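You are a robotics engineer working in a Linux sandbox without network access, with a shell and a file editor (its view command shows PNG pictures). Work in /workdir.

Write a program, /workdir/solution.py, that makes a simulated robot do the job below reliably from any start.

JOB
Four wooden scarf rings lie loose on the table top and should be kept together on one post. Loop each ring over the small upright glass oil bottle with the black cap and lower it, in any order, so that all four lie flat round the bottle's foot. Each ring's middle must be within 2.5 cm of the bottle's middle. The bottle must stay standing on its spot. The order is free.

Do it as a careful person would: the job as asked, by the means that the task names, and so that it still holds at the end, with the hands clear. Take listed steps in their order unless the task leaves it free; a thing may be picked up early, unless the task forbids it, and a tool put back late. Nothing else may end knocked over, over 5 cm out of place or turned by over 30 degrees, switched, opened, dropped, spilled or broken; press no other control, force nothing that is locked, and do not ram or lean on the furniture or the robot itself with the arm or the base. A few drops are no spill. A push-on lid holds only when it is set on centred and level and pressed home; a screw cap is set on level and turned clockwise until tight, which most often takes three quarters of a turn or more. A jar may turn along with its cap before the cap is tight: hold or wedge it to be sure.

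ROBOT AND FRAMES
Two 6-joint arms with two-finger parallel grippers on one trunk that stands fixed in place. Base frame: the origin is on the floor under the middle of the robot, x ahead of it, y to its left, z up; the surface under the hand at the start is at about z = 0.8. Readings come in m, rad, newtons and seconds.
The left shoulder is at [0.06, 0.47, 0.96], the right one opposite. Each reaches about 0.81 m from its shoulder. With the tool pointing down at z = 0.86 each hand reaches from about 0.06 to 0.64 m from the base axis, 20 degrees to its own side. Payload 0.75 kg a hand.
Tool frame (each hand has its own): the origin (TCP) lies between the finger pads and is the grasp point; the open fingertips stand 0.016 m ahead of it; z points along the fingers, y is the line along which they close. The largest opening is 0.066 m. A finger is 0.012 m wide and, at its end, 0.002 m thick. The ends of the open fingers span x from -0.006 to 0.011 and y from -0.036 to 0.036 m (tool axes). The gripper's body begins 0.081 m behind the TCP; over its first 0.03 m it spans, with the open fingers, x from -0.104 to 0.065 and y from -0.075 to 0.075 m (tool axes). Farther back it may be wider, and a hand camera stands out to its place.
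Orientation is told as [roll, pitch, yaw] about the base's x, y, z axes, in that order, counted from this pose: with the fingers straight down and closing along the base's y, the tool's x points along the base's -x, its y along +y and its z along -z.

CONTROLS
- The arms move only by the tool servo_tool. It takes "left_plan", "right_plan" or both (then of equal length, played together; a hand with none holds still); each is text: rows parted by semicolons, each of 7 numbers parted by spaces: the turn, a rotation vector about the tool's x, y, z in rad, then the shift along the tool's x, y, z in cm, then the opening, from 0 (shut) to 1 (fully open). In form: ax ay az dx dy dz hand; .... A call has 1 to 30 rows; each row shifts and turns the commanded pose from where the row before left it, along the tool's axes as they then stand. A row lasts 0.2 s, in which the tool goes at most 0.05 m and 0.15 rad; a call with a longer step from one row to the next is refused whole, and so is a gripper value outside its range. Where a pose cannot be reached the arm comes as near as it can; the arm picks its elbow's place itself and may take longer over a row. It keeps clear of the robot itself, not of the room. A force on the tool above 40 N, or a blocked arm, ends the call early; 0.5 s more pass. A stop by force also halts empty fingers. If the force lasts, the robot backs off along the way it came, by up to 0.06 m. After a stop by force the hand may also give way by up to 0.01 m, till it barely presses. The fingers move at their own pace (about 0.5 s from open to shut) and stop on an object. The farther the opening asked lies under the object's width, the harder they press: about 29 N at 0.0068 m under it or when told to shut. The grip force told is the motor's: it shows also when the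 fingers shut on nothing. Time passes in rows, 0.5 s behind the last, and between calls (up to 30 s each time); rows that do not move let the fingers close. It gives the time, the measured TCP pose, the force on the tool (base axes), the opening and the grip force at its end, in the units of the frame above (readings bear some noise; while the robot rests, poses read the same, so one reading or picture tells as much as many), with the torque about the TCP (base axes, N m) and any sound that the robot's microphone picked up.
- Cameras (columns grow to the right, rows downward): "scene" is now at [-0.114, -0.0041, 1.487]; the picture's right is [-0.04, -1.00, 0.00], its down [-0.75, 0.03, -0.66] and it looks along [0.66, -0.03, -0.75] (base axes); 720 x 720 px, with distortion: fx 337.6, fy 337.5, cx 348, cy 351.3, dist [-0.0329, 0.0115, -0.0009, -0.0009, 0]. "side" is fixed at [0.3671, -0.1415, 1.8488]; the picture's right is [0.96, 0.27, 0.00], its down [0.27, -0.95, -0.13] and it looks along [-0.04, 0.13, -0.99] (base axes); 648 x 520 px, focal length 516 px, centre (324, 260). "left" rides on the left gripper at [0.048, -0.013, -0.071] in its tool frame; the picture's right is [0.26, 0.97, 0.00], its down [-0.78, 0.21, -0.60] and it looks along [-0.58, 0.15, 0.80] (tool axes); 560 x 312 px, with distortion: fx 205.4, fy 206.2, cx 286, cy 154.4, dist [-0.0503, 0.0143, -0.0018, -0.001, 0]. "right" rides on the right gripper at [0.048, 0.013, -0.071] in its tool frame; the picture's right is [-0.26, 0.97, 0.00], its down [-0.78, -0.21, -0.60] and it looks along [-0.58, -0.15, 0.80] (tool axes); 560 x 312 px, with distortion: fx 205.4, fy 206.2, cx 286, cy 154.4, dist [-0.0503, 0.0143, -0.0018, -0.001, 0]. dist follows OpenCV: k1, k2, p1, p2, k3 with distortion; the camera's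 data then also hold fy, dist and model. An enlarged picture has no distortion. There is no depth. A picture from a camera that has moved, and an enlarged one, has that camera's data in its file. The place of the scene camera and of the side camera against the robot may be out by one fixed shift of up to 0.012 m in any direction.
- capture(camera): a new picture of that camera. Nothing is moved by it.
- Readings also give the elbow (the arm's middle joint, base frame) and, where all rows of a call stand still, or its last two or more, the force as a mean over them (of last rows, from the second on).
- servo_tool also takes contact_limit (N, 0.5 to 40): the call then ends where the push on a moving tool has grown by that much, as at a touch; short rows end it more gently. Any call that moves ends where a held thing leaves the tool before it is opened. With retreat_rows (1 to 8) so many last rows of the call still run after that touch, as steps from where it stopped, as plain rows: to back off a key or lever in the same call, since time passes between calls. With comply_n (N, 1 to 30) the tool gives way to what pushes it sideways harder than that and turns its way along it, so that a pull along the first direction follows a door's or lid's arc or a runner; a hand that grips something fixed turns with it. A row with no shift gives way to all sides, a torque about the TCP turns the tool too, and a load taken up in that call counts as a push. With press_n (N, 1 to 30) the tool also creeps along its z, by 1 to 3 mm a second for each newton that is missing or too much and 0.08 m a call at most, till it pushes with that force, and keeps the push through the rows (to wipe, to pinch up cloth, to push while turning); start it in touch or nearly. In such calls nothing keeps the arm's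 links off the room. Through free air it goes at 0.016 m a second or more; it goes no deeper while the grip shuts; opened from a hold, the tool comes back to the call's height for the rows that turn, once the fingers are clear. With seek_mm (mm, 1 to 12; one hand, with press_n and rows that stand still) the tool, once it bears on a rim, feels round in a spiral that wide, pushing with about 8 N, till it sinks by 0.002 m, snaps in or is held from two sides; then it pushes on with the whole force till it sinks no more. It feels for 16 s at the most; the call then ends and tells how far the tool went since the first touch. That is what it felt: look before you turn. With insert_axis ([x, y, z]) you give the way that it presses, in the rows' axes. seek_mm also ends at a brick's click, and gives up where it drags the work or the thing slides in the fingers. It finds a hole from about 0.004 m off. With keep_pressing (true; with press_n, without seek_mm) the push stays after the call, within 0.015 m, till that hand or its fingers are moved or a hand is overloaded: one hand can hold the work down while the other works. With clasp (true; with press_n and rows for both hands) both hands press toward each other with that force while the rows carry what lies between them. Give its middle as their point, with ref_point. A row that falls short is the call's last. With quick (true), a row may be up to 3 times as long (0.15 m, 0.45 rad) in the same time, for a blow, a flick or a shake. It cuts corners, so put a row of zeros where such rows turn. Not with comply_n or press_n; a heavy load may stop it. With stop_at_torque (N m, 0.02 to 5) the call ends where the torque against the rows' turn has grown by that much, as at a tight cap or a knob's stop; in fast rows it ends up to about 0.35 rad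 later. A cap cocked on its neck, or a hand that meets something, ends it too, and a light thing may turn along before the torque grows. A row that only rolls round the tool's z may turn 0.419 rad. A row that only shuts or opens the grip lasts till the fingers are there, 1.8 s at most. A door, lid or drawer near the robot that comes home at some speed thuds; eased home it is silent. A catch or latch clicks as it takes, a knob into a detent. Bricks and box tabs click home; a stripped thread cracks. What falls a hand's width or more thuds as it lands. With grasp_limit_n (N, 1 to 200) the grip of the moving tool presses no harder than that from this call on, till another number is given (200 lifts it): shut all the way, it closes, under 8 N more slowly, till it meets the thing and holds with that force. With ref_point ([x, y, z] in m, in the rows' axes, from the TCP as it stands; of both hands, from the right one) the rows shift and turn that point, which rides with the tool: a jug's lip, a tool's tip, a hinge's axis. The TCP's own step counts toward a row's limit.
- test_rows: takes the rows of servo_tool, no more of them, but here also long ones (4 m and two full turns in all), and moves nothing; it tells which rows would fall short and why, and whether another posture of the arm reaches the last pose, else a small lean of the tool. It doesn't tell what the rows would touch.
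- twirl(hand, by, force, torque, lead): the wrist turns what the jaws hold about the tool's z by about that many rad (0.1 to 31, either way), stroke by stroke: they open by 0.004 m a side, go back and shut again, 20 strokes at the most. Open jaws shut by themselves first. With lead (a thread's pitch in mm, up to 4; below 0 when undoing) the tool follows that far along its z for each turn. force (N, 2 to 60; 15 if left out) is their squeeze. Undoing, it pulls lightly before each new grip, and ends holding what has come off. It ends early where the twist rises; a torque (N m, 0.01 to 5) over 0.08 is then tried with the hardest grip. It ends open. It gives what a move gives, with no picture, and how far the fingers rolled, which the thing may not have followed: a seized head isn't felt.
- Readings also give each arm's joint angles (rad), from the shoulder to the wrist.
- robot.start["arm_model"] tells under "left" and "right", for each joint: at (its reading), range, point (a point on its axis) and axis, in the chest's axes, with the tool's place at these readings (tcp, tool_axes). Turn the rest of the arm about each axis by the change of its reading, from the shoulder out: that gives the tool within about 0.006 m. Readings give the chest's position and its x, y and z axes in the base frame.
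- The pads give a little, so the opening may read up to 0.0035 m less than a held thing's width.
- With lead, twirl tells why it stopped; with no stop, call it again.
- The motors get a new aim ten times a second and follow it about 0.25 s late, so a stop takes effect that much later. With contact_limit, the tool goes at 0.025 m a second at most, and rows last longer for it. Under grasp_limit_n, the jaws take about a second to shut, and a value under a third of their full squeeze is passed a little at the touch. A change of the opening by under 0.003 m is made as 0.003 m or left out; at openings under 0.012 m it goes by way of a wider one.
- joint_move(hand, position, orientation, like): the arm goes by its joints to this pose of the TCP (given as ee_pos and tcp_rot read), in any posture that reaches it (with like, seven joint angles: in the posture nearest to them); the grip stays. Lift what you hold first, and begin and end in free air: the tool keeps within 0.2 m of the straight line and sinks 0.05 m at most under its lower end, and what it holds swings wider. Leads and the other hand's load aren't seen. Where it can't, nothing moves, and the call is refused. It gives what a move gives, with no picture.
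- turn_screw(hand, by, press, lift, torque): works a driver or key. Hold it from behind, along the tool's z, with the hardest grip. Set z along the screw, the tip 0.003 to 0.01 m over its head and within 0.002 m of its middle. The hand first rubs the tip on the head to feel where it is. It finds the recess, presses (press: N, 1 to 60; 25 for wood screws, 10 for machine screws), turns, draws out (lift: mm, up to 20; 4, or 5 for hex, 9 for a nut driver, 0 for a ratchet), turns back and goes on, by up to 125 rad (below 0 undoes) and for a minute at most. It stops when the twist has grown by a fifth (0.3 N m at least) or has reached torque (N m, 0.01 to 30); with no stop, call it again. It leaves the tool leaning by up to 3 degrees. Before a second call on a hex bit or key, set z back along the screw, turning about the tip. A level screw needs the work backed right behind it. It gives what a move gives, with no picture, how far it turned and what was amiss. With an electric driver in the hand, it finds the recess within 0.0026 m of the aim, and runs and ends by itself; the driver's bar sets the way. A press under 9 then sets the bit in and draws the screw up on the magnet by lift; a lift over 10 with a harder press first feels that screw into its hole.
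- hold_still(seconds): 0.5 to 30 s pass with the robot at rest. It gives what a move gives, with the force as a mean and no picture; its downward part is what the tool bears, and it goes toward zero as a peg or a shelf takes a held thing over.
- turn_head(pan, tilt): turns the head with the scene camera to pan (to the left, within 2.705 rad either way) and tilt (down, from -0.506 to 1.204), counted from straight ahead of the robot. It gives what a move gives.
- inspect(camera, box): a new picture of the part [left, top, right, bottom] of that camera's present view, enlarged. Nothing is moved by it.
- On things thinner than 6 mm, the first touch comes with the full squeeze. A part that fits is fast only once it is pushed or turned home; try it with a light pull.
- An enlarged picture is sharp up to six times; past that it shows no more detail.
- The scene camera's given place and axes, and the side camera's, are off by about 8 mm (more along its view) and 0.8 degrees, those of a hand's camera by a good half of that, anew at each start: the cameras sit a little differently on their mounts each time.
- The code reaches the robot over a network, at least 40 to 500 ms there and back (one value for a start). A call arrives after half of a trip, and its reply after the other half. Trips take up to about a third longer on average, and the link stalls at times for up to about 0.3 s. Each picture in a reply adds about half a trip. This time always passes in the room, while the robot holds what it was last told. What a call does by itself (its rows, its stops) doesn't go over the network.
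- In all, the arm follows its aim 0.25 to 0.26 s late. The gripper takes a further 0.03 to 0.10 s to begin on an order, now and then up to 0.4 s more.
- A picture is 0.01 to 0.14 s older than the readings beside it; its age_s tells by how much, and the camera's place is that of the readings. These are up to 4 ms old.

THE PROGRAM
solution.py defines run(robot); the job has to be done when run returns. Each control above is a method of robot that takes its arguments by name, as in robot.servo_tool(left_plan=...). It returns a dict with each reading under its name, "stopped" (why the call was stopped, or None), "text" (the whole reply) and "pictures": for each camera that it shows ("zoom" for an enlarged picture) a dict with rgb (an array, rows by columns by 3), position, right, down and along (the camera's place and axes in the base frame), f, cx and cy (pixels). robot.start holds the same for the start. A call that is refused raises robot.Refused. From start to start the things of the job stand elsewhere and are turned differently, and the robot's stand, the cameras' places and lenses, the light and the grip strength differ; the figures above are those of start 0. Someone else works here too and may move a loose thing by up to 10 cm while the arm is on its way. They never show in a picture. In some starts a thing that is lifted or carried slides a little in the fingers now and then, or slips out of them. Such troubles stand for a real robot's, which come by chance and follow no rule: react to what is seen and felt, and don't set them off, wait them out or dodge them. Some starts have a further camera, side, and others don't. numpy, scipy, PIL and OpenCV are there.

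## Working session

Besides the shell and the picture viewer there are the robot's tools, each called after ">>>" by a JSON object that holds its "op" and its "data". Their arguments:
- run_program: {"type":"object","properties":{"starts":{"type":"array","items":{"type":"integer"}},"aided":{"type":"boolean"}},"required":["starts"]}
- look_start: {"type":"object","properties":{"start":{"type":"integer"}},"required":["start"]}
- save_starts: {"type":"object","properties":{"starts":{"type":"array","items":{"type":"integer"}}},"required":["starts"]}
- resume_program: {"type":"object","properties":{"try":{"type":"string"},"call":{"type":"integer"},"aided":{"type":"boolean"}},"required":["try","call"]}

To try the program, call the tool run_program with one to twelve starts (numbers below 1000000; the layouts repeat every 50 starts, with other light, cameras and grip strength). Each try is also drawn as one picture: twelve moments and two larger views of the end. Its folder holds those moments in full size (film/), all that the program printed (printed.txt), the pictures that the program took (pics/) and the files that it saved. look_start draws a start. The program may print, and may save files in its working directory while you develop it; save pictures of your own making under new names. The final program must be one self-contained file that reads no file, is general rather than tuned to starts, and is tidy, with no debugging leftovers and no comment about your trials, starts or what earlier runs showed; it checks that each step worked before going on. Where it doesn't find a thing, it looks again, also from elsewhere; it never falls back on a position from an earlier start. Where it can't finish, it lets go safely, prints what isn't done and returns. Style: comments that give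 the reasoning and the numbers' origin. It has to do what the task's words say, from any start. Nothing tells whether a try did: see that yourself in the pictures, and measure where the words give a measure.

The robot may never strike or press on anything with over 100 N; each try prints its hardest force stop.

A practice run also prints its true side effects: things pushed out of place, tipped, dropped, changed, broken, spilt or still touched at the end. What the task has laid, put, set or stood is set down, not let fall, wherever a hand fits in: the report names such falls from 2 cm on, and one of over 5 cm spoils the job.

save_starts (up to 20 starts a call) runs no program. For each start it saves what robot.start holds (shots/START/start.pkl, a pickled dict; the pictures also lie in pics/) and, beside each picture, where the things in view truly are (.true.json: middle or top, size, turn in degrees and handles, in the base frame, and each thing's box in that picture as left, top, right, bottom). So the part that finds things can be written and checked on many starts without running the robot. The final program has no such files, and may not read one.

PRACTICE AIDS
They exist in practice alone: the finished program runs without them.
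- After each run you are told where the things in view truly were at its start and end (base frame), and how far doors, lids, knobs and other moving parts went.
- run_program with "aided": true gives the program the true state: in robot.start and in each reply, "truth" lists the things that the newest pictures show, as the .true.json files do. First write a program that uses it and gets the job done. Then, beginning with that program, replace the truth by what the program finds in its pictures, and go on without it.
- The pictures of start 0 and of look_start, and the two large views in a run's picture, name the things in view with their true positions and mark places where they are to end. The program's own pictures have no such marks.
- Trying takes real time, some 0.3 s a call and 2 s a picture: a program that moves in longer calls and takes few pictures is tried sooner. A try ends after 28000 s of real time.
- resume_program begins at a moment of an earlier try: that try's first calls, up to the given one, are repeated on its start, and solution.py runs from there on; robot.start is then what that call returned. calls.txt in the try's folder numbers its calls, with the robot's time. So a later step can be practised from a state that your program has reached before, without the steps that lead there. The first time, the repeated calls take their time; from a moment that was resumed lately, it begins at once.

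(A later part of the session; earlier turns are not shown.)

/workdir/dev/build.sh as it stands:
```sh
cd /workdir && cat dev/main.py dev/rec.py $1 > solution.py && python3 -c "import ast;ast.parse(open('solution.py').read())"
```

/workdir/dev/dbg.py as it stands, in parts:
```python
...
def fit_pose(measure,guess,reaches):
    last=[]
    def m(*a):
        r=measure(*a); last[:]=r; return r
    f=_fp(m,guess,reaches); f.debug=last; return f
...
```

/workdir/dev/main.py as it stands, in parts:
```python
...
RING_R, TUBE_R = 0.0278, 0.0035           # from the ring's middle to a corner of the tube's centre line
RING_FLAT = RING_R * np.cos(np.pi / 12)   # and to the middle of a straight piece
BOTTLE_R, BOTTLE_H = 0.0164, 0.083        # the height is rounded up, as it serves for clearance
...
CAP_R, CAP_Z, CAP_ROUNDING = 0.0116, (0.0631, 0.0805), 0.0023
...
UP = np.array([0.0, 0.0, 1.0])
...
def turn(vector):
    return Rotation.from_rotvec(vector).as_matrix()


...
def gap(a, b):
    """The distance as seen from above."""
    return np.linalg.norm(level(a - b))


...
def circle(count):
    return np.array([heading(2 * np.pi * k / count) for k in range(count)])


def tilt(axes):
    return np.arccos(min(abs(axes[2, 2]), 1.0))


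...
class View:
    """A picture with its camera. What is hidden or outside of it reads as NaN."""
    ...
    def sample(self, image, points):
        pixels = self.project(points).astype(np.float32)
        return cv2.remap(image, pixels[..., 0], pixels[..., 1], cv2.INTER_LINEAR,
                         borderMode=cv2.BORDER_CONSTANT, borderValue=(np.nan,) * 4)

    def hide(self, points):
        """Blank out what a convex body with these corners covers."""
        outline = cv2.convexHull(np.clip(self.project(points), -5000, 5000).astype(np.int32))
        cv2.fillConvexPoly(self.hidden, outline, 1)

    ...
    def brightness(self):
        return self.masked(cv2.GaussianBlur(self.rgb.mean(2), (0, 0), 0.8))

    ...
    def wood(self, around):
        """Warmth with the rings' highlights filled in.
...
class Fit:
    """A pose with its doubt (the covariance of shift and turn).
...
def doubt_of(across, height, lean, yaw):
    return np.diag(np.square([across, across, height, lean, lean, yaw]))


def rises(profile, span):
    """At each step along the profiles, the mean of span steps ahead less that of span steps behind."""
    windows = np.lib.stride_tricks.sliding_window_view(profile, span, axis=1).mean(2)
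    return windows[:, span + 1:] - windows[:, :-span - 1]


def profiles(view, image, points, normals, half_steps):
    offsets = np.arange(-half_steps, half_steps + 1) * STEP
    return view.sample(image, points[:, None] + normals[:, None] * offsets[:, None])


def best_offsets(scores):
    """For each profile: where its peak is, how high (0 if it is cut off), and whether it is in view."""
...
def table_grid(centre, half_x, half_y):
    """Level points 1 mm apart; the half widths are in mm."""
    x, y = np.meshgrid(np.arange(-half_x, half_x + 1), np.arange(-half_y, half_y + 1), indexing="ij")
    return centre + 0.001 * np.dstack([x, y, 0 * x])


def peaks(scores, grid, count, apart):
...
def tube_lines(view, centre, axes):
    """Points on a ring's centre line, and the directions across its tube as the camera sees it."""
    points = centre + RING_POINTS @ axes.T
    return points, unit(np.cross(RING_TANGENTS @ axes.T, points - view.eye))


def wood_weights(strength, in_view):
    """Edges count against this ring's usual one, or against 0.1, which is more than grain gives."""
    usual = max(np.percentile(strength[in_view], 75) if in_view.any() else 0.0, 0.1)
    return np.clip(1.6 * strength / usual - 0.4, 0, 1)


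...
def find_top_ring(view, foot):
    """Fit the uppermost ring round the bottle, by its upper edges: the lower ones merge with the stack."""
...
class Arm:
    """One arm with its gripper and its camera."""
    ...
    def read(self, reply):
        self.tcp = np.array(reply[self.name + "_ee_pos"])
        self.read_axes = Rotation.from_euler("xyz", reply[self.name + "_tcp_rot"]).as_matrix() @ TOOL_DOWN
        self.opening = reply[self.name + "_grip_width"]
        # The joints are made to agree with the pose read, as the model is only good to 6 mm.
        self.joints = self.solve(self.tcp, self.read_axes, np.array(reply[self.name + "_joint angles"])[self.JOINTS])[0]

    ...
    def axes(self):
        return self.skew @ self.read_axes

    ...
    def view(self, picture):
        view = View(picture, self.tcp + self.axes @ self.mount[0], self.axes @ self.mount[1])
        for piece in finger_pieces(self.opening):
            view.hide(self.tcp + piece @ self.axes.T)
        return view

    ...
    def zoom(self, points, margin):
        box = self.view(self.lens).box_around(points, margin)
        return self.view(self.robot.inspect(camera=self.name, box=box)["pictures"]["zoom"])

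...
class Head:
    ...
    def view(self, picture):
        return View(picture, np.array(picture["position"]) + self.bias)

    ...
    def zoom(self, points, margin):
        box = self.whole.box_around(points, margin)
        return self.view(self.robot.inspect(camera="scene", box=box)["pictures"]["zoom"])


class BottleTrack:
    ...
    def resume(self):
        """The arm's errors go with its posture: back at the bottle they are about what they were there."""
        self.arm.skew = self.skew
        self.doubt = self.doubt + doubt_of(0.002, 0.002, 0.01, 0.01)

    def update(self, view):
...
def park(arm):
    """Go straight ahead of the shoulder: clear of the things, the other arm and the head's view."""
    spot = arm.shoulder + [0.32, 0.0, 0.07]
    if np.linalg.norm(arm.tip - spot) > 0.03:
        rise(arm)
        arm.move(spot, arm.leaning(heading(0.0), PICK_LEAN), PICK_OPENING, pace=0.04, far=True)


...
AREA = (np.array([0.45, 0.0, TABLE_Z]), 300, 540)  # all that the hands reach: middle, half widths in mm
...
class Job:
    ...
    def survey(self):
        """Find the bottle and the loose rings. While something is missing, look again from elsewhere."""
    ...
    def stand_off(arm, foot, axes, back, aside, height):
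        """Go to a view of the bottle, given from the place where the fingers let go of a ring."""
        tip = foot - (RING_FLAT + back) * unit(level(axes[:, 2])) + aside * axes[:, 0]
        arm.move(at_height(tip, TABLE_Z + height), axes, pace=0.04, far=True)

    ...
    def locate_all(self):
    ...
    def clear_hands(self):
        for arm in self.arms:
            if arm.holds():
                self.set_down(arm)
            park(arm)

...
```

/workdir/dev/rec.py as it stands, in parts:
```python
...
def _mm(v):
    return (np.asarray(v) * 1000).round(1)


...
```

```bash
cd /workdir; cat > dev/h5.py <<'E'
exec(open('/workdir/dev/dbg.py').read())
from multiprocessing import Pool
cases=pickle.load(open('/workdir/dev/topcases2.pkl','rb'))
def vw(c):
    v=View(c['pic'],c['eye'],c['axes']); v.hidden=c['hidden'].copy(); return v
def hideb(view,foot):
    rim = circle(16)
    view.hide(foot + np.r_[BOTTLE_R * rim + 0.042 * UP, BOTTLE_R * rim + 0.05 * UP, CAP_R * rim + CAP_Z[1] * UP])
def both(view,foot,kb=1.0,ext=False,span=5,sb=3):
    hideb(view,foot)
    warmth=view.wood(foot); shade=np.log(view.brightness()+8)
    def measure(origin, axes, reach):
        points, across = tube_lines(view, origin, axes)
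        points, across = np.r_[points + TUBE_R * across, points - TUBE_R * across], np.r_[across,-across]
        fall=-rises(profiles(view, warmth, points, across, reach + span), span)
        step=np.abs(rises(profiles(view, shade, points, across, reach + sb), sb))
        inside=profiles(view,warmth,points-0.0015*across,across,reach)>0.12
        offsets, strength, in_view = best_offsets((np.maximum(fall,0)+kb*step)*inside)
        return points, across, offsets, np.clip(strength/0.08-0.3,0,1), in_view
    guesses = [Fit(foot + (2 * below + 1) * TUBE_R * UP, turn(UP * yaw), doubt_of(0.004, 0.004, 0.1, 0.2))
               for below in range(RINGS) for yaw in np.radians([0, 15])]
    return max((fit_pose(measure, guess, (0.005, 0.003, 0.002, 0.0015)) for guess in guesses), key=Fit.merit)
def upper(view,foot,offs=0,yaws=(0,15),hd=0.004,lean=0.1,reaches=(0.005, 0.003, 0.002, 0.0015),kb=0):
    hideb(view,foot)
    warmth, span = view.wood(foot), 5
    shade=np.log(view.brightness()+8)
    def measure(origin, axes, reach):
        points, across = tube_lines(view, origin, axes)
        across = across * np.where(across[:, 2:] > 0, 1, -1)
        points = points + TUBE_R * across
        sc=-rises(profiles(view, warmth, points, across, reach + span), span)
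        if kb: sc=sc-kb*rises(profiles(view, shade, points, across, reach + span), span)
        offsets, strength, in_view = best_offsets(sc)
        return points, across, offsets, wood_weights(strength, in_view), in_view
    O=[np.zeros(3)]+list(0.004*circle(offs)) if offs else [np.zeros(3)]
    guesses = [Fit(foot + o+(2 * below + 1) * TUBE_R * UP, turn(UP * yaw), doubt_of(0.004, hd, lean, 0.2))
               for below in range(RINGS) for yaw in np.radians(yaws) for o in O]
    return max((fit_pose(measure, guess, reaches) for guess in guesses), key=Fit.merit)
def job(a):
    fn,kw,i=a; c=cases[i]; f=globals()[fn](vw(c),c['foot'],**kw)
    return (c['n'],(f.origin-c['foot'])[2]*1000-(7*c['n']-3.5),np.degrees(tilt(f.axes)),f.match,f.seen)
def ev(fn,**kw):
    with Pool(2) as p: out=np.array(p.map(job,[(fn,kw,i) for i in range(len(cases))]))
    print(fn,kw,'empty max',out[out[:,0]==0,3].max().round(2))
    for n in range(1,5):
        m=out[out[:,0]==n]; print('  ',n,len(m),'dz',np.percentile(m[:,1],[0,5,50,95,100]).round(1),'bad',(abs(m[:,1])>3.5).sum(),'tilt',np.percentile(m[:,2],[50,90,100]).round(1),'match',np.percentile(m[:,3],[0,50]).round(2))
    print('   bad:',[(cases[i]['name'],out[i].round(1).tolist()) for i in range(len(out)) if out[i,0]>0 and abs(out[i,1])>3.5])
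    return out
if __name__=='__main__':
    for a in sys.argv[1:]: eval(a)
E
time python3 dev/h5.py "ev('upper')" "ev('upper',offs=4)" "ev('upper',hd=0.001)" "ev('upper',kb=0.3)" "ev('both')"
```

```text
upper {} empty max 0.29
   1 44 dz [-1.5 -1.  -0.3  0.9  1.2] bad 0 tilt [0.7 1.6 2.3] match [0.88 0.97]
   2 44 dz [-8.9 -1.1  0.3  2.7  3.6] bad 3 tilt [0.9 2.  3.6] match [0.68 0.94]
   3 42 dz [-12.7  -2.9  -0.    2.4   3.4] bad 2 tilt [1.1 2.5 4.5] match [0.51 0.91]
   4 49 dz [-14.5  -8.5  -0.3   1.    1.7] bad 6 tilt [ 1.1  6.1 17.3] match [0.44 0.89]
   bad: [('012_start11', [2.0, -6.2, 1.0, 0.8, 0.8]), ('015_start27', [2.0, 3.6, 3.3, 0.7, 0.8]), ('019_start34 63', [4.0, -4.2, 3.2, 0.7, 0.6]), ('020_start36 25', [2.0, -8.9, 1.3, 0.7, 0.8]), ('020_start36 36', [3.0, -12.7, 2.6, 0.5, 0.7]), ('020_start36 47', [4.0, -5.0, 7.3, 0.4, 0.8]), ('020_start37 36', [3.0, -10.2, 4.0, 0.7, 0.8]), ('021_start39 70', [4.0, -11.0, 6.4, 0.6, 0.8]), ('021_start39 73', [4.0, -3.9, 3.9, 0.7, 0.6]), ('021_start39 74', [4.0, -10.8, 6.0, 0.7, 0.7]), ('021_start52 67', [4.0, -14.5, 17.3, 0.7, 0.7])]
upper {'offs': 4} empty max 0.4
   1 44 dz [-1.7 -1.2 -0.2  0.9  1.1] bad 0 tilt [0.8 1.7 2.3] match [0.88 0.97]
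   2 44 dz [-6.2 -1.   0.4  2.   9.2] bad 2 tilt [1.  2.2 8.2] match [0.76 0.94]
   3 42 dz [-7.4 -3.1  0.1  3.2  3.7] bad 3 tilt [1.1 2.2 6.4] match [0.8  0.92]
   4 49 dz [-14.5  -7.1   0.    1.3   1.7] bad 4 tilt [ 1.1  5.4 17.3] match [0.65 0.9 ]
   bad: [('012_start11', [2.0, -6.2, 1.0, 0.8, 0.8]), ('012_start6', [3.0, -3.6, 4.0, 0.8, 0.7]), ('013_start17', [3.0, 3.7, 1.6, 0.9, 0.8]), ('015_start27', [2.0, 9.2, 8.2, 0.8, 0.8]), ('020_start36 36', [3.0, -7.4, 2.6, 0.8, 0.8]), ('021_start39 70', [4.0, -10.7, 6.4, 0.7, 0.8]), ('021_start39 73', [4.0, -3.9, 3.9, 0.7, 0.6]), ('021_start39 74', [4.0, -9.3, 4.8, 0.7, 0.8]), ('021_start52 67', [4.0, -14.5, 17.3, 0.7, 0.7])]
upper {'hd': 0.001} empty max 0.3
   1 44 dz [-0.5 -0.3 -0.1  0.1  0.2] bad 0 tilt [0.7 1.6 1.9] match [0.87 0.97]
   2 44 dz [-7.4 -5.7  0.   0.2  6.7] bad 4 tilt [0.7 1.9 5. ] match [0.67 0.92]
   3 42 dz [-13.8  -6.3  -0.    6.    6.8] bad 6 tilt [0.8 3.6 4.8] match [0.52 0.9 ]
   4 49 dz [-14.1  -8.4  -0.1   0.3   0.3] bad 3 tilt [ 0.9  6.7 16.6] match [0.43 0.89]
   bad: [('012_start11', [2.0, -6.8, 0.6, 0.8, 0.8]), ('012_start9', [3.0, 6.3, 4.8, 0.8, 0.8]), ('015_start22', [3.0, 6.6, 4.3, 0.8, 0.7]), ('015_start27', [2.0, 6.7, 5.0, 0.7, 0.8]), ('015_start30', [2.0, -6.6, 4.3, 0.8, 0.8]), ('016_start34 40', [3.0, -6.7, 3.6, 0.8, 0.6]), ('020_start36 25', [2.0, -7.4, 0.3, 0.7, 0.8]), ('020_start36 36', [3.0, -13.8, 4.0, 0.5, 0.7]), ('020_start37 36', [3.0, -6.9, 3.3, 0.6, 0.8]), ('021_start39 70', [4.0, -13.6, 8.6, 0.6, 0.8]), ('021_start39 74', [4.0, -13.6, 8.9, 0.6, 0.8]), ('021_start52 57', [3.0, 6.8, 4.3, 0.8, 0.7]), ('021_start52 67', [4.0, -14.1, 16.6, 0.6, 0.7])]
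upper {'kb': 0.3} empty max 0.31
   1 44 dz [-1.6 -1.3 -0.5  0.5  1.2] bad 0 tilt [0.6 1.3 1.8] match [0.88 0.97]
   2 44 dz [-9.3 -3.5 -0.5  1.4  2.8] bad 3 tilt [0.7 2.3 4.8] match [0.66 0.96]
   3 42 dz [-12.6  -7.4  -0.8   0.8   1.8] bad 4 tilt [1.  3.5 5.3] match [0.61 0.93]
   4 49 dz [-12.1  -4.5  -1.   -0.2   1.8] bad 4 tilt [1.2 4.4 8.7] match [0.46 0.89]
   bad: [('012_start11', [2.0, -5.6, 2.7, 0.7, 0.8]), ('012_start6', [3.0, -4.5, 3.7, 0.9, 0.7]), ('015_start23', [4.0, -12.1, 4.2, 0.7, 0.8]), ('015_start30', [2.0, -3.6, 4.8, 0.8, 0.8]), ('016_start34 40', [3.0, -7.6, 4.4, 0.9, 0.6]), ('019_start34 63', [4.0, -4.6, 3.7, 0.8, 0.6]), ('019_start59 47', [4.0, -4.3, 2.6, 0.8, 0.8]), ('020_start36 25', [2.0, -9.3, 1.3, 0.7, 0.8]), ('020_start36 36', [3.0, -11.3, 3.2, 0.7, 0.7]), ('020_start36 47', [4.0, -5.2, 5.3, 0.5, 0.8]), ('020_start37 36', [3.0, -12.6, 5.3, 0.6, 0.8])]
both {} empty max 0.12
   1 44 dz [-1.2 -0.9 -0.3  0.5  2. ] bad 0 tilt [0.4 1.  1.9] match [0.78 0.91]
   2 44 dz [-8.2 -1.8 -0.5  1.3  3. ] bad 1 tilt [1.1 2.3 3.5] match [0.61 0.71]
   3 42 dz [-15.2  -4.4  -0.6   0.9   1.6] bad 3 tilt [ 1.   2.4 20.9] match [0.56 0.69]
   4 49 dz [-23.  -14.5  -1.2   0.3   1.1] bad 9 tilt [ 1.2  6.  20.1] match [0.48 0.72]
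   bad: [('013_start15', [4.0, -4.3, 3.9, 0.8, 0.6]), ('015_start22', [3.0, -10.5, 9.7, 0.7, 0.7]), ('016_start34 40', [3.0, -4.5, 1.4, 0.7, 0.6]), ('016_start34 51', [4.0, -6.0, 3.2, 0.6, 0.5]), ('019_start34 57', [4.0, -6.2, 6.1, 0.8, 0.6]), ('019_start34 63', [4.0, -6.2, 6.0, 0.7, 0.6]), ('020_start36 25', [2.0, -8.2, 0.9, 0.7, 0.8]), ('020_start36 36', [3.0, -15.2, 20.9, 0.6, 0.7]), ('020_start36 47', [4.0, -11.3, 8.3, 0.6, 0.8]), ('020_start36 52', [4.0, -23.0, 20.1, 0.6, 0.7]), ('020_start37 47', [4.0, -7.2, 7.2, 0.6, 0.7]), ('021_start52 66', [4.0, -16.6, 9.8, 0.5, 0.7]), ('021_start52 67', [4.0, -19.8, 4.6, 0.5, 0.7])]
real	0m54.296s
user	1m1.021s
sys	0m3.255s
```

```bash
cd /workdir; cat > dev/h6.py <<'E'
exec(open('/workdir/dev/dbg.py').read())
import json,glob
from multiprocessing import Pool
def cand(view,centre,half_x,half_y,count):
    warmth = view.wood(centre)
    grid = table_grid(centre, half_x + 40, half_y + 40)
    top_view = np.nan_to_num(view.sample(warmth, grid))
    off_line = np.abs(np.hypot(*np.mgrid[-40:41, -40:41]) - 1000 * RING_FLAT)
    on, beside = off_line < 4, (off_line > 6) & (off_line < 11)
    scores = cv2.filter2D(np.clip(top_view, -0.1, 0.5), -1, np.float32(on / on.sum() - beside / beside.sum()))
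    return peaks(scores[40:-40, 40:-40], grid[40:-40, 40:-40], count, 0.02)
def one(s):
    st=pickle.load(open(f'/workdir/shots/{s}/start.pkl','rb'))
    T=json.load(open(f'/workdir/shots/{s}/pics/000_scene.true.json')); T=T if isinstance(T,list) else T.get('things') or T.get('truth')
    true=[np.array(t['centre']) for t in T if 'ring' in t['name']]
    v=View(st['pictures']['scene']); C=cand(v,AREA[0]+TUBE_R*UP,*AREA[1:],10)
    tr=[max([sc for p,sc in C if gap(p,c)<0.04],default=0) for c in true]
    fa=[(round(float(sc),3),p[:2].round(2).tolist()) for p,sc in C if all(gap(p,c)>0.04 for c in true)]
    return s,np.sort(tr).round(3),fa[:2]
if __name__=='__main__':
    S=sorted(int(d.split('/')[-1]) for d in glob.glob('/workdir/shots/*'))
    O=Pool(2).map(one,S)
    for o in O: print(*o)
E
python3 dev/h6.py
```

```text
0 [0.195 0.218 0.236 0.247] [(0.035, [0.23, -0.06]), (0.034, [0.24, -0.08])]
1 [0.177 0.215 0.215 0.216] [(0.052, [0.5, -0.54]), (0.046, [0.73, -0.54])]
2 [0.204 0.21  0.232 0.247] [(0.069, [0.6, -0.49]), (0.047, [0.5, -0.49])]
3 [0.199 0.211 0.231 0.237] [(0.065, [0.59, -0.45]), (0.042, [0.49, -0.44])]
4 [0.145 0.225 0.255 0.256] [(0.057, [0.3, 0.2]), (0.053, [0.32, 0.2])]
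5 [0.    0.148 0.156 0.173] [(0.076, [0.58, -0.27]), (0.032, [0.24, 0.44])]
6 [0.216 0.244 0.249 0.257] [(0.038, [0.69, -0.47]), (0.036, [0.39, 0.24])]
7 [0.157 0.169 0.172 0.225] [(0.043, [0.68, -0.51]), (0.037, [0.71, -0.51])]
8 [0.142 0.177 0.18  0.19 ] [(0.041, [0.61, -0.53]), (0.041, [0.53, -0.53])]
9 [0.177 0.199 0.209 0.216] [(0.056, [0.67, -0.5]), (0.051, [0.59, -0.5])]
10 [0.237 0.249 0.253 0.286] [(0.064, [0.61, -0.51]), (0.063, [0.51, -0.51])]
11 [0.123 0.145 0.15  0.151] [(0.047, [0.66, -0.45]), (0.046, [0.62, -0.45])]
12 [0.159 0.245 0.271 0.281] [(0.088, [0.75, -0.54]), (0.055, [0.56, -0.18])]
13 [0.129 0.151 0.152 0.154] [(0.043, [0.71, -0.45]), (0.043, [0.59, -0.45])]
14 [0.181 0.198 0.22  0.249] [(0.058, [0.74, -0.43]), (0.043, [0.7, -0.43])]
15 [0.206 0.217 0.234 0.237] [(0.042, [0.73, -0.51]), (0.036, [0.7, -0.51])]
16 [0.152 0.168 0.181 0.191] [(0.042, [0.71, -0.44]), (0.036, [0.63, -0.44])]
17 [0.167 0.172 0.205 0.25 ] [(0.062, [0.55, -0.54]), (0.055, [0.62, -0.54])]
18 [0.155 0.194 0.209 0.209] [(0.065, [0.71, -0.45]), (0.059, [0.63, -0.46])]
19 [0.189 0.209 0.222 0.229] [(0.049, [0.62, -0.52]), (0.047, [0.75, -0.52])]
20 [0.186 0.187 0.187 0.193] [(0.053, [0.69, -0.51]), (0.043, [0.73, -0.49])]
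21 [0.118 0.121 0.148 0.164] [(0.029, [0.52, 0.38]), (0.025, [0.31, 0.01])]
22 [0.196 0.21  0.223 0.229] [(0.045, [0.69, -0.51]), (0.034, [0.73, -0.54])]
23 [0.135 0.141 0.155 0.178] [(0.038, [0.62, -0.51]), (0.037, [0.7, -0.51])]
24 [0.18  0.18  0.191 0.2  ] [(0.054, [0.74, -0.5]), (0.045, [0.67, -0.5])]
25 [0.142 0.149 0.176 0.185] [(0.041, [0.59, -0.49]), (0.041, [0.67, -0.49])]
26 [0.203 0.223 0.231 0.237] [(0.05, [0.62, -0.51]), (0.05, [0.69, -0.51])]
27 [0.203 0.209 0.233 0.24 ] [(0.038, [0.62, -0.49]), (0.037, [0.7, -0.49])]
28 [0.095 0.166 0.169 0.189] [(0.037, [0.72, -0.52]), (0.036, [0.64, -0.52])]
29 [0.188 0.208 0.251 0.26 ] [(0.046, [0.73, -0.44]), (0.043, [0.71, -0.44])]
30 [0.199 0.221 0.225 0.235] [(0.048, [0.68, -0.5]), (0.045, [0.6, -0.5])]
31 [0.199 0.206 0.21  0.214] [(0.05, [0.7, -0.5]), (0.049, [0.5, -0.5])]
32 [0.183 0.191 0.202 0.202] [(0.068, [0.52, -0.51]), (0.056, [0.59, -0.51])]
33 [0.163 0.18  0.185 0.19 ] [(0.042, [0.72, -0.51]), (0.04, [0.64, -0.51])]
34 [0.178 0.19  0.192 0.212] [(0.054, [0.68, -0.47]), (0.052, [0.64, -0.47])]
35 [0.228 0.229 0.267 0.268] [(0.089, [0.73, -0.44]), (0.068, [0.54, -0.44])]
36 [0.201 0.205 0.222 0.224] [(0.042, [0.68, -0.45]), (0.042, [0.6, -0.45])]
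37 [0.146 0.163 0.179 0.192] [(0.041, [0.69, -0.48]), (0.04, [0.61, -0.48])]
38 [0.148 0.182 0.215 0.222] [(0.041, [0.7, -0.54]), (0.031, [0.21, 0.19])]
39 [0.118 0.122 0.123 0.136] [(0.044, [0.6, -0.45]), (0.042, [0.69, -0.45])]
50 [0.181 0.237 0.239 0.252] [(0.041, [0.23, -0.05]), (0.039, [0.23, -0.03])]
51 [0.172 0.2   0.212 0.22 ] [(0.036, [0.54, 0.41]), (0.031, [0.24, 0.12])]
52 [0.133 0.133 0.16  0.161] [(0.044, [0.48, -0.51]), (0.042, [0.51, -0.51])]
53 [0.24  0.245 0.25  0.27 ] [(0.043, [0.29, -0.45]), (0.042, [0.73, -0.44])]
54 [0.103 0.223 0.249 0.264] [(0.054, [0.32, 0.21]), (0.049, [0.3, 0.2])]
55 [0.09  0.161 0.165 0.173] [(0.053, [0.6, -0.5]), (0.047, [0.52, -0.5])]
56 [0.129 0.133 0.138 0.154] [(0.056, [0.7, -0.49]), (0.045, [0.61, -0.5])]
57 [0.154 0.158 0.175 0.177] [(0.063, [0.69, -0.52]), (0.057, [0.71, -0.51])]
58 [0.196 0.26  0.263 0.277] [(0.071, [0.74, -0.53]), (0.07, [0.52, -0.53])]
59 [0.   0.   0.14 0.14] [(0.13, [0.46, 0.22]), (0.114, [0.5, -0.14])]
60 [0.161 0.184 0.198 0.209] [(0.057, [0.69, -0.48]), (0.047, [0.61, -0.49])]
61 [0.149 0.18  0.19  0.19 ] [(0.066, [0.66, -0.45]), (0.055, [0.57, -0.45])]
62 [0.137 0.156 0.188 0.206] [(0.031, [0.57, 0.36]), (0.027, [0.39, 0.14])]
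63 [0.125 0.137 0.15  0.165] [(0.047, [0.51, -0.45]), (0.043, [0.59, -0.45])]
64 [0.18  0.2   0.223 0.261] [(0.06, [0.74, -0.47]), (0.05, [0.68, -0.47])]
65 [0.125 0.139 0.14  0.159] [(0.042, [0.68, -0.51]), (0.042, [0.6, -0.51])]
66 [0.175 0.21  0.218 0.223] [(0.042, [0.64, -0.44]), (0.038, [0.68, -0.46])]
67 [0.129 0.185 0.202 0.209] [(0.03, [0.46, -0.28]), (0.029, [0.57, 0.38])]
68 [0.161 0.217 0.229 0.236] [(0.071, [0.68, -0.44]), (0.049, [0.61, -0.45])]
69 [0.079 0.221 0.246 0.266] [(0.054, [0.62, -0.27]), (0.041, [0.5, 0.2])]
70 [0.18  0.189 0.19  0.197] [(0.088, [0.69, -0.44]), (0.068, [0.6, -0.44])]
71 [0.135 0.15  0.174 0.202] [(0.028, [0.51, 0.38]), (0.028, [0.3, 0.24])]
72 [0.211 0.223 0.233 0.24 ] [(0.051, [0.63, -0.48]), (0.049, [0.71, -0.48])]
73 [0.149 0.165 0.18  0.201] [(0.032, [0.22, 0.12]), (0.031, [0.21, 0.04])]
74 [0.202 0.209 0.211 0.215] [(0.066, [0.6, -0.49]), (0.061, [0.52, -0.49])]
75 [0.151 0.176 0.188 0.225] [(0.032, [0.71, -0.51]), (0.031, [0.26, 0.32])]
76 [0.084 0.153 0.183 0.227] [(0.041, [0.67, -0.49]), (0.038, [0.48, -0.5])]
77 [0.174 0.202 0.238 0.242] [(0.066, [0.75, -0.48]), (0.059, [0.64, -0.48])]
78 [0.09  0.182 0.189 0.191] [(0.033, [0.67, -0.48]), (0.033, [0.22, -0.11])]
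79 [0.167 0.176 0.224 0.241] [(0.05, [0.66, -0.47]), (0.048, [0.58, -0.47])]
80 [0.192 0.209 0.209 0.226] [(0.053, [0.68, -0.49]), (0.038, [0.6, -0.49])]
81 [0.158 0.162 0.187 0.194] [(0.041, [0.72, -0.53]), (0.038, [0.68, -0.52])]
82 [0.153 0.155 0.182 0.183] [(0.035, [0.21, 0.29]), (0.032, [0.52, -0.48])]
83 [0.115 0.192 0.226 0.226] [(0.06, [0.66, -0.51]), (0.056, [0.74, -0.54])]
84 [0.142 0.159 0.16  0.164] [(0.055, [0.63, -0.5]), (0.05, [0.54, -0.5])]
85 [0.171 0.171 0.172 0.173] [(0.067, [0.59, -0.45]), (0.053, [0.66, -0.45])]
86 [0.195 0.199 0.212 0.222] [(0.038, [0.6, -0.45]), (0.038, [0.72, -0.45])]
87 [0.165 0.183 0.203 0.206] [(0.043, [0.63, -0.5]), (0.042, [0.52, -0.49])]
88 [0.161 0.168 0.173 0.182] [(0.03, [0.53, 0.4]), (0.026, [0.29, -0.18])]
89 [0.177 0.187 0.191 0.201] [(0.066, [0.5, -0.45]), (0.059, [0.58, -0.45])]
```

```bash
cd /workdir; cat > dev/inj_low.py <<'E'


def _work(self):
    self.clear_hands()
    self.stacked = 4
    self.survey()
    self.spot = self.foot
    self.locate_all()
    for arm, track in list(self.tracks.items()):
        for back, aside, height in ((0.05, -0.01, 0.125), (0.08, -0.01, 0.08), (0.08, -0.01, 0.04), (0.11, -0.01, 0.04)):
            track.resume()
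            self.stand_off(arm, track.foot, track.axes, back, aside, height)
            view = arm.zoom(track.foot + np.outer([0.0, CAP_Z[0]], UP), 0.045)
            bottle = track.update(view)
            top = find_top_ring(view, bottle.origin)
            print('LOW', arm.name, back, height, round(bottle.match, 2), round(bottle.seen, 2), _mm(top.origin - bottle.origin), np.degrees(tilt(bottle.axes.T @ top.axes)).round(1), round(top.match, 2), round(top.seen, 2))
        park(arm)
Job.work = _work
E
sh dev/build.sh dev/inj_low.py; for r in 021_start39 021_start52 020_start36; do tail -1 runs/$r/calls.txt | cut -c1-100; done
```

```text
308 418.3 s capture
265 333.0 s capture
173 221.6 s servo_tool
```

>>> {"op": "resume_program", "data": {"try": "021_start39", "call": 308, "aided": true}}

```text
start 39: the program ran to its end; ended at 418 s after 0 calls; force stops 2, the hardest at 40 N; side effects: scarf ring was dropped, not set down; picture: runs/022_start39/film.png
truly, at the start (base frame, m): wooden scarf ring middle [0.443, 0.169, 0.803], turned 132.0 degrees; sorting table top [0.805, 0.475, 0.8], turned -90.0 degrees; wooden scarf ring middle [0.405, -0.274, 0.803], turned 51.0 degrees; wooden scarf ring middle [0.409, -0.116, 0.803], turned -166.0 degrees; wooden scarf ring middle [0.316, 0.31, 0.803], turned -144.0 degrees; lid middle [0.475, 0.07, 0.874], turned -90.0 degrees; oil dropper bottle middle [0.475, 0.07, 0.84], turned -90.0 degrees
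truly, at the end (base frame, m): wooden scarf ring middle [0.476, 0.07, 0.803], turned 115.0 degrees; sorting table top [0.805, 0.475, 0.8], turned -90.0 degrees; wooden scarf ring middle [0.475, 0.07, 0.824], turned 34.0 degrees; wooden scarf ring middle [0.479, 0.068, 0.817], turned -150.0 degrees; wooden scarf ring middle [0.474, 0.071, 0.81], turned 174.0 degrees
Traceback (most recent call last):
  File "solution.py", line 1334, in run
    _run0(_Recorder(robot))
    ~~~~~^^^^^^^^^^^^^^^^^^
  File "solution.py", line 1170, in run
    job = Job(robot)
  File "solution.py", line 865, in __init__
    self.arms = [Arm(robot, name) for name in ("left", "right")]
                 ~~~^^^^^^^^^^^^^
  File "solution.py", line 529, in __init__
    self.lens = start["pictures"][name]
                ~~~~~~~~~~~~~~~~~^^^^^^
KeyError: 'left'
```

```bash
cd /workdir; cat > dev/inj_resume.py <<'E'


_init0 = Arm.__init__
def _init(self, robot, name):
    now = robot.start
    old = _pickle.load(open('/workdir/dev/resume_start.pkl', 'rb'))
    robot.start = old
    _init0(self, robot, name)
    robot.start = now
    self.read(robot.hold_still(seconds=0.5))
Arm.__init__ = _init
E
cat > dev/setresume.py <<'E'
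import pickle,sys
pickle.dump(pickle.load(open(f'/workdir/runs/{sys.argv[1]}/log.pkl','rb'))['start'],open('/workdir/dev/resume_start.pkl','wb'))
E
python3 dev/setresume.py 021_start39; sh dev/build.sh "dev/inj_low.py dev/inj_resume.py"
```

```text
(no output)
```

>>> {"op": "resume_program", "data": {"try": "021_start39", "call": 308, "aided": true}}

```text
start 39: the program ran to its end; ended at 472 s after 35 calls; force stops 0; side effects: scarf ring was dropped, not set down; picture: runs/023_start39/film.png
truly, at the start (base frame, m): wooden scarf ring middle [0.443, 0.169, 0.803], turned 132.0 degrees; sorting table top [0.805, 0.475, 0.8], turned -90.0 degrees; wooden scarf ring middle [0.405, -0.274, 0.803], turned 51.0 degrees; wooden scarf ring middle [0.409, -0.116, 0.803], turned -166.0 degrees; wooden scarf ring middle [0.316, 0.31, 0.803], turned -144.0 degrees; lid middle [0.475, 0.07, 0.874], turned -90.0 degrees; oil dropper bottle middle [0.475, 0.07, 0.84], turned -90.0 degrees
truly, at the end (base frame, m): wooden scarf ring middle [0.476, 0.07, 0.803], turned 115.0 degrees; sorting table top [0.805, 0.475, 0.8], turned -90.0 degrees; wooden scarf ring middle [0.475, 0.07, 0.824], turned 34.0 degrees; wooden scarf ring middle [0.479, 0.068, 0.817], turned -150.0 degrees; wooden scarf ring middle [0.474, 0.071, 0.81], turned 174.0 degrees
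LOW left 0.05 0.125 0.93 0.91 [ 1.4  0.6 20.3] 5.3 0.68 0.6
LOW left 0.08 0.08 0.93 0.85 [-1.4  1.  23.2] 0.9 0.93 0.6
LOW left 0.08 0.04 0.85 0.5 [-1.4  0.8 23.2] 1.7 0.89 0.52
LOW left 0.11 0.04 0.94 0.27 [ 1.7 -0.4 20.9] 1.8 0.92 0.48
LOW right 0.05 0.125 0.89 0.91 [ 4.7 -1.2 14. ] 5.5 0.73 0.62
LOW right 0.08 0.08 0.87 0.73 [ 2.  -1.5 19. ] 3.8 0.85 0.56
LOW right 0.08 0.04 0.91 0.35 [-0.6 -2.9 22.5] 1.7 0.81 0.42
LOW right 0.11 0.04 0.95 0.28 [ 2.1 -0.6 20.1] 1.2 0.84 0.48
Not done: only 2 rings are seen round the bottle, and no other on the table.
```

```bash
cd /workdir; sed -i 's/for back, aside, height in .*/for back, aside, height in ((0.08, -0.01, 0.08), (0.07, 0.0, 0.06), (0.07, 0.025, 0.06), (0.07, 0.04, 0.04), (0.06, -0.03, 0.05)):/; s/arm.name, back, height,/arm.name, back, aside, height,/' dev/inj_low.py; sh dev/build.sh "dev/inj_low.py dev/inj_resume.py"
```

```text
(no output)
```

>>> {"op": "resume_program", "data": {"try": "021_start39", "call": 308, "aided": true}}

```text
start 39: the program ran to its end; ended at 474 s after 39 calls; force stops 0; side effects: scarf ring was dropped, not set down; picture: runs/024_start39/film.png
truly, at the start (base frame, m): wooden scarf ring middle [0.443, 0.169, 0.803], turned 132.0 degrees; sorting table top [0.805, 0.475, 0.8], turned -90.0 degrees; wooden scarf ring middle [0.405, -0.274, 0.803], turned 51.0 degrees; wooden scarf ring middle [0.409, -0.116, 0.803], turned -166.0 degrees; wooden scarf ring middle [0.316, 0.31, 0.803], turned -144.0 degrees; lid middle [0.475, 0.07, 0.874], turned -90.0 degrees; oil dropper bottle middle [0.475, 0.07, 0.84], turned -90.0 degrees
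truly, at the end (base frame, m): wooden scarf ring middle [0.476, 0.07, 0.803], turned 115.0 degrees; sorting table top [0.805, 0.475, 0.8], turned -90.0 degrees; wooden scarf ring middle [0.475, 0.07, 0.824], turned 34.0 degrees; wooden scarf ring middle [0.479, 0.068, 0.817], turned -150.0 degrees; wooden scarf ring middle [0.474, 0.071, 0.81], turned 174.0 degrees
LOW left 0.08 -0.01 0.08 0.91 0.85 [-1.6  0.9 23.7] 1.9 0.93 0.54
LOW left 0.07 0.0 0.06 0.96 0.84 [-1.7  1.  23.2] 0.2 0.83 0.73
LOW left 0.07 0.025 0.06 0.93 0.43 [-2.3  1.1 23.9] 0.6 0.86 0.58
LOW left 0.07 0.04 0.04 0.86 0.09 [-1.1  0.5 22.6] 0.9 0.82 0.44
LOW left 0.06 -0.03 0.05 0.9 0.41 [ 2.  -0.7 20.2] 2.5 0.93 0.44
LOW right 0.08 -0.01 0.08 0.89 0.55 [ 2.  -1.4 19.2] 3.2 0.83 0.5
LOW right 0.07 0.0 0.06 0.89 0.49 [-3.  -1.5 23.8] 3.4 0.82 0.54
LOW right 0.07 0.025 0.06 1.0 0.14 [ 0.7  1.3 19.6] 2.0 0.9 0.44
LOW right 0.07 0.04 0.04 0.0 0.0 [-1.4  0.4  9.2] 1.1 0.56 0.29
LOW right 0.06 -0.03 0.05 0.94 0.35 [ 2.4 -1.1 19. ] 2.3 0.75 0.44
Not done: only 3 rings are seen round the bottle, and no other on the table.
```

```bash
cd /workdir; python3 dev/setresume.py 020_start36; cat runs/020_start36/printed.txt
```

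```text
TILTS []
TILTS [([0.473, 0.074, 0.803], 0)]
TILTS [([0.473, 0.074, 0.803], 0), ([0.481, 0.078, 0.81], 2)]
TILTS [([0.472, 0.069, 0.817], 14), ([0.473, 0.074, 0.803], 0), ([0.481, 0.078, 0.811], 2)]
TILTS [([0.472, 0.069, 0.817], 10), ([0.473, 0.074, 0.803], 0), ([0.482, 0.068, 0.825], 8), ([0.481, 0.078, 0.811], 2)]
Done: the four rings lie flat round the foot of the standing bottle.
```

>>> {"op": "resume_program", "data": {"try": "020_start36", "call": 173, "aided": true}}

```text
start 36: the program ran to its end; ended at 274 s after 39 calls; force stops 0; side effects: none; picture: runs/025_start36/film.png
truly, at the start (base frame, m): wooden scarf ring middle [0.4, 0.233, 0.803], turned 56.0 degrees; sorting table top [0.805, 0.475, 0.8], turned -90.0 degrees; wooden scarf ring middle [0.386, -0.223, 0.803], turned -165.0 degrees; wooden scarf ring middle [0.372, -0.032, 0.803], turned 124.0 degrees; wooden scarf ring middle [0.249, 0.111, 0.803], turned -13.0 degrees; lid middle [0.475, 0.07, 0.874], turned -90.0 degrees; oil dropper bottle middle [0.475, 0.07, 0.84], turned -90.0 degrees
truly, at the end (base frame, m): wooden scarf ring middle [0.472, 0.069, 0.817], turned 38.0 degrees; sorting table top [0.805, 0.475, 0.8], turned -90.0 degrees; wooden scarf ring middle [0.473, 0.074, 0.803], turned -146.0 degrees; wooden scarf ring middle [0.482, 0.068, 0.825], turned 126.0 degrees; wooden scarf ring middle [0.481, 0.078, 0.811], turned -1.0 degrees; lid middle [0.477, 0.072, 0.874], turned -88.0 degrees
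LOW left 0.08 -0.01 0.08 0.85 0.49 [ 1.  -2.5 27.1] 4.0 0.82 0.44
LOW left 0.07 0.0 0.06 0.87 0.54 [ 1.3 -2.5 25.2] 7.3 0.86 0.44
LOW left 0.07 0.025 0.06 0.78 0.09 [ 1.3 -3.4 26.2] 7.6 0.78 0.44
LOW left 0.07 0.04 0.04 0.0 0.0 [-0.6 -6.1  5.4] 1.9 0.73 0.35
LOW left 0.06 -0.03 0.05 0.83 0.32 [ 1.6 -2.1 26.9] 3.0 0.82 0.38
LOW right 0.08 -0.01 0.08 0.83 0.73 [ 3.8 -5.1 23.7] 7.5 0.77 0.71
LOW right 0.07 0.0 0.06 0.9 0.74 [ 3.6 -4.9 23.6] 7.6 0.8 0.75
LOW right 0.07 0.025 0.06 0.73 0.53 [ 2.3 -5.4 24.4] 7.3 0.8 0.56
LOW right 0.07 0.04 0.04 0.58 0.16 [-1.1  0.2  5.5] 9.3 0.63 0.65
LOW right 0.06 -0.03 0.05 0.86 0.34 [ 2.7 -5.1 24.5] 6.1 0.7 0.5
Done: the four rings lie flat round the foot of the standing bottle.
```

```bash
cd /workdir; sed -n 138,155p runs/021_start52/full.txt | cut -c1-200; sed -n 214,239p runs/021_start52/full.txt | cut -c1-200;  sed -n 141,163p runs/021_start39/full.txt | cut -c1-200; grep -E "==|afresh|INJ" runs/021_start38/full.txt | cut -c1-220
```

```text
 == ring [ 0.438 -0.124  0.804] right True 45
    130.2 right to [ 0.4186 -0.1425  0.918 ] err [ 0.2 -4.  -4. ] [-1.1 -0.1 -0.1] q [ 0.73  0.31  1.62 -0.02  0.96  1.49] F [-12.1, -11.8, -1.9] w 0.018 
    view 25
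  rings [ 0.4324 -0.1229  0.8079] t4 m0.85 s1.00; [ 0.454  -0.1013  0.8022] t2 m0.82 s0.85
    132.1 right to [ 0.407  -0.1445  0.8651] err [1.  0.5 1.1] [0.  0.2 0.7] q [ 0.75  0.35  1.73 -0.03  0.8   1.59] F [3.5, 2.6, 7.0] w 0.018 
    view 26
  ring [ 0.4259 -0.1263  0.8057] 0.86 0.79
    134.2 right to [ 0.4002 -0.1476  0.8299] err [0.  0.  0.6] [ 0.1 -0.3 -0.5] q [ 0.78  0.36  1.9  -0.12  0.53  1.71] F [4.2, 2.2, 6.5] w 0.018 
    view 27
  ring [ 0.4277 -0.125   0.8052] 0.9 0.58
    135.7 right to [ 0.4052 -0.1437  0.8139] err [-0.6  0.1 -0. ] [-0.2  0.3 -0.1] q [ 0.78  0.41  1.88 -0.15  0.49  1.73] F [-9.2, -9.0, 4.7] w 0.018 
    view 28
  ring [ 0.4291 -0.1237  0.8056] 0.9 0.5
    137.3 right to [ 0.4083 -0.1407  0.8056] err [0.5 0.9 1.1] [ 0.2 -0.4  0.1] q [ 0.78  0.43  1.88 -0.19  0.45  1.77] F [-6.1, -6.2, 3.8] w 0.018 
  touch [0.4 0.4 2.7] [-6.1, -6.2, 3.8] [-9.0, -8.9, 7.3] 140.4
  grip 0.0 0.0065 [0.  0.8 0.9] [-10.9, -12.7, 4.9]
    143.7 right to [ 0.4102 -0.1381  0.9195] err [ -1.4  -1.3 -77.6] [-0.3 -0.1 -0.4] q [ 0.79  0.36  1.85 -0.18  0.56  1.76] F [0.7, 1.1, 0.6] w 0.0 stopped in row 3 (right hand): the held thing left
Starting afresh: the ring slipped out of the fingers
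 == ring [ 0.458 -0.1    0.804] right True 45
    194.3 right to [ 0.4387 -0.1185  0.918 ] err [ 1.9 -4.9 -6.2] [-1.1  0.   0. ] q [ 0.75  0.35  1.58 -0.08  0.84  1.53] F [-13.2, -13.1, -2.4] w 0.018 
    view 40
  rings [ 0.4243 -0.1238  0.8079] t2 m0.87 s1.00; [ 0.4424 -0.1061  0.7992] t5 m0.82 s1.00
    196.2 right to [ 0.4251 -0.1344  0.8607] err [0.2 3.8 0.5] [ 0.1 -0.1 -0. ] q [0.73 0.38 1.73 0.04 0.66 1.2 ] F [1.2, 1.8, 4.1] w 0.018 
    view 41
  ring [ 0.4534 -0.0967  0.8036] 0.82 0.77
    197.8 right to [ 0.4354 -0.1247  0.8277] err [-0.8 -0.5 -1. ] [ 0.  -0.1  0.3] q [0.73 0.52 1.6  0.   0.77 1.25] F [-13.8, -13.3, 0.6] w 0.018 
    view 42
  ring [ 0.455  -0.0981  0.8052] 0.74 0.58
    199.1 right to [ 0.439  -0.1225  0.8139] err [ 0.8 -0.5  1.1] [-0.2 -0.  -0.1] q [0.73 0.56 1.56 0.   0.78 1.27] F [-11.8, -9.5, 1.0] w 0.018 
    view 43
  ring [ 0.4553 -0.0987  0.8043] 0.87 0.62
    200.9 right to [ 0.4408 -0.1213  0.8043] err [0.9 0.  1.2] [-0.1  0.1 -0.4] q [0.73 0.58 1.56 0.02 0.75 1.25] F [3.9, 3.7, 5.8] w 0.018 
  touch [-0.1 -0.9  2.1] [3.9, 3.7, 5.8] [4.6, 4.7, 8.8] 204.1
  grip 0.0 0.0061 [-0.1  0.2  0.2] [5.5, 6.5, 7.8]
    207.6 right to [ 0.4418 -0.1215  0.9202] err [0.1 0.5 1.4] [ 0.1 -0.   0.2] q [0.73 0.42 1.42 0.02 1.06 1.25] F [-3.6, -1.5, -9.3] w 0.0061 
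    view 44
  held 0.0061 [-0.6 25.7  5. ] [-1.7 -0.2 -0.6] [ 0.7  0.4 -1.9] 0.89 0.44
    209.5 right to [ 0.4237 -0.0389  0.9201] err [-2.6  0.2 -3.7] [-0.4  0.2  0.1] q [ 0.87  0.48  1.38 -0.01  0.88  1.53] F [-11.8, -14.9, -1.1] w 0.0061 
    212.4 right to [ 0.4237 -0.0389  0.8178] err [ 2.4 -0.6  1.5] [-0.1  0.1  0.1] q [ 0.86  0.62  1.49 -0.01  0.62  1.52] F [4.1, 4.9, 5.1] w 0.0061 
  grip 0.014 0.014 [-0.1 -0.4  1.2] [0.6, 1.0, 3.6]
    215.3 right to [ 0.4182 -0.0489  0.8454] err [ 1.1 -0.3  5.5] [ 0.2 -0.4  0.1] q [ 0.86  0.52  1.54 -0.01  0.65  1.52] F [13.1, 15.1, -4.1] w 0.014 
    217.1 right to [ 0.4193 -0.0492  0.918 ] err [-0.8 -0.2 -3.8] [0.  0.1 0. ] q [ 0.86  0.44  1.46 -0.01  0.82  1.52] F [-1.5, -1.0, -10.1] w 0.014 
  grip 0.0 0.0 [-0.5  1.  -2.1] [-3.2, -4.1, -9.0]
INJECTED lean [([0.476, 0.019, 0.803], 0), ([0.445, -0.019, 0.811], 16), ([0.424, -0.034, 0.811], 16), ([0.476, 0.02, 0.81], 0), ([0.476, 0.019, 0.84], 0)]
 == ring [ 0.407 -0.114  0.804] right True 45
    137.3 right to [ 0.3881 -0.1329  0.918 ] err [ 1.6 -1.6 -3.5] [-1.2 -0.2 -0.2] q [ 0.81  0.29  1.64 -0.08  0.99  1.6 ] F [-11.0, -13.3, -2.0] w 0.0179 
    view 25
  rings [ 0.3836 -0.1373  0.8064] t5 m0.80 s1.00; [ 0.4083 -0.1142  0.8027] t2 m0.80 s1.00
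    139.7 right to [ 0.3912 -0.1428  0.8613] err [-0.   0.2  1.2] [0.1 0.2 0. ] q [0.75 0.35 1.74 0.04 0.83 1.24] F [-0.2, 0.9, 4.9] w 0.0179 
    view 26
  ring [ 0.4058 -0.1157  0.8024] 0.79 0.81
    141.4 right to [ 0.3888 -0.1443  0.8266] err [-0.   0.7  1.7] [ 0.2  0.1 -0. ] q [0.76 0.39 1.81 0.04 0.69 1.24] F [3.8, 2.6, 7.2] w 0.0179 
    view 27
  ring [ 0.4076 -0.1164  0.803 ] 0.87 0.62
    143.1 right to [ 0.3924 -0.1413  0.8117] err [-0.3 -1.1 -1.8] [-0.4 -0.2  0.5] q [0.76 0.44 1.8  0.04 0.66 1.24] F [-11.5, -10.1, 3.0] w 0.0179 
    view 28
  ring [ 0.4076 -0.1166  0.8032] 0.87 0.58
    144.7 right to [ 0.3939 -0.1397  0.8032] err [0.1 0.3 0.6] [ 0.2 -0.1 -0.5] q [0.75 0.46 1.79 0.06 0.65 1.22] F [-11.6, -10.1, 3.4] w 0.0179 
  touch [-0.4  1.2  1.9] [-11.6, -10.1, 3.4] [-12.5, -10.7, 8.2] 148.0
  grip 0.0 0.0062 [-0.5  1.5  1.1] [-12.6, -9.9, 3.5]
    151.7 right to [ 0.3966 -0.1369  0.9199] err [-2.8 -1.6 -4. ] [-0.2  0.5  0.1] q [0.75 0.28 1.65 0.05 0.97 1.24] F [1.4, 0.0, -9.6] w 0.0062 
    view 29
  held 0.0062 [-0.5 25.3  4.3] [-1.6  2.6 -0.4] [-0.2  1.2 -1.6] 0.84 0.42
    154.9 right to [0.4602 0.0506 0.9187] err [ 0.1  0.8 -1.5] [-0.6 -0.2  0. ] q [ 0.92  0.93  0.55 -0.03  1.27  1.54] F [-21.7, -30.1, -6.3] w 0.0062 
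    view 30
  held 0.0062 [-0.6 25.3  4.3] [-0.  0.  0.] [-0.7 -0.3 -0.1] 0.83 0.42
  bottle [0.4764 0.0686 0.799 ] 0.78 0.66 ring off [ -0.4   2.1 124.5]
 == ring [0.253 0.16  0.804] left True -45
INJECTED lift [([0.364, 0.194, 0.803], 0), ([0.493, -0.152, 0.803], 0), ([0.288, -0.129, 0.803], 0), ([0.26, 0.16, 0.803], 0), ([0.475, -0.03, 0.84], 0)]
Starting afresh: the ring slipped out of the fingers
 == ring [ 0.286 -0.127  0.803] right True 45
INJECTED onto [([0.364, 0.194, 0.803], 0), ([0.493, -0.152, 0.803], 0), ([0.469, -0.174, 0.808], 9), ([0.26, 0.16, 0.803], 0), ([0.475, -0.03, 0.84], 0)]
Starting afresh: the ring slipped out of the fingers
 == ring [0.361 0.199 0.804] left True -45
 == ring [ 0.473 -0.173  0.804] right True 45
Starting afresh: the fingers did not shut on the ring
 == ring [0.256 0.165 0.803] left True -105
 == ring [ 0.497 -0.149  0.804] right True 45
Starting afresh: the ring slipped out of the fingers
 == ring [ 0.478 -0.171  0.804] right True 105
Starting afresh: the fingers did not shut on the ring
 == ring [ 0.499 -0.146  0.804] right True 75
Starting afresh: the ring is no longer under the hand
 == ring [ 0.489 -0.169  0.804] right True 45
Starting afresh: the ring is no longer under the hand
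 == ring [ 0.489 -0.169  0.804] right True 105
INJECTED lean [([0.476, -0.031, 0.803], 0), ([0.499, -0.149, 0.803], 0), ([0.444, -0.066, 0.811], 16), ([0.475, -0.031, 0.81], 0), ([0.475, -0.03, 0.84], 0)]
Starting afresh: the ring slipped out of the fingers
 == ring [ 0.448 -0.064  0.804] right True 45
Starting afresh: the ring hangs askew in the fingers
 == ring [0.312 0.003 0.803] left True -75
INJECTED cap [([0.476, -0.031, 0.803], 0), ([0.499, -0.149, 0.803], 0), ([0.478, -0.031, 0.817], 0), ([0.475, -0.031, 0.81], 0), ([0.475, -0.03, 0.84], 0)]
Starting afresh: the ring slipped out of the fingers
 == ring [ 0.499 -0.147  0.803] right True 135
```

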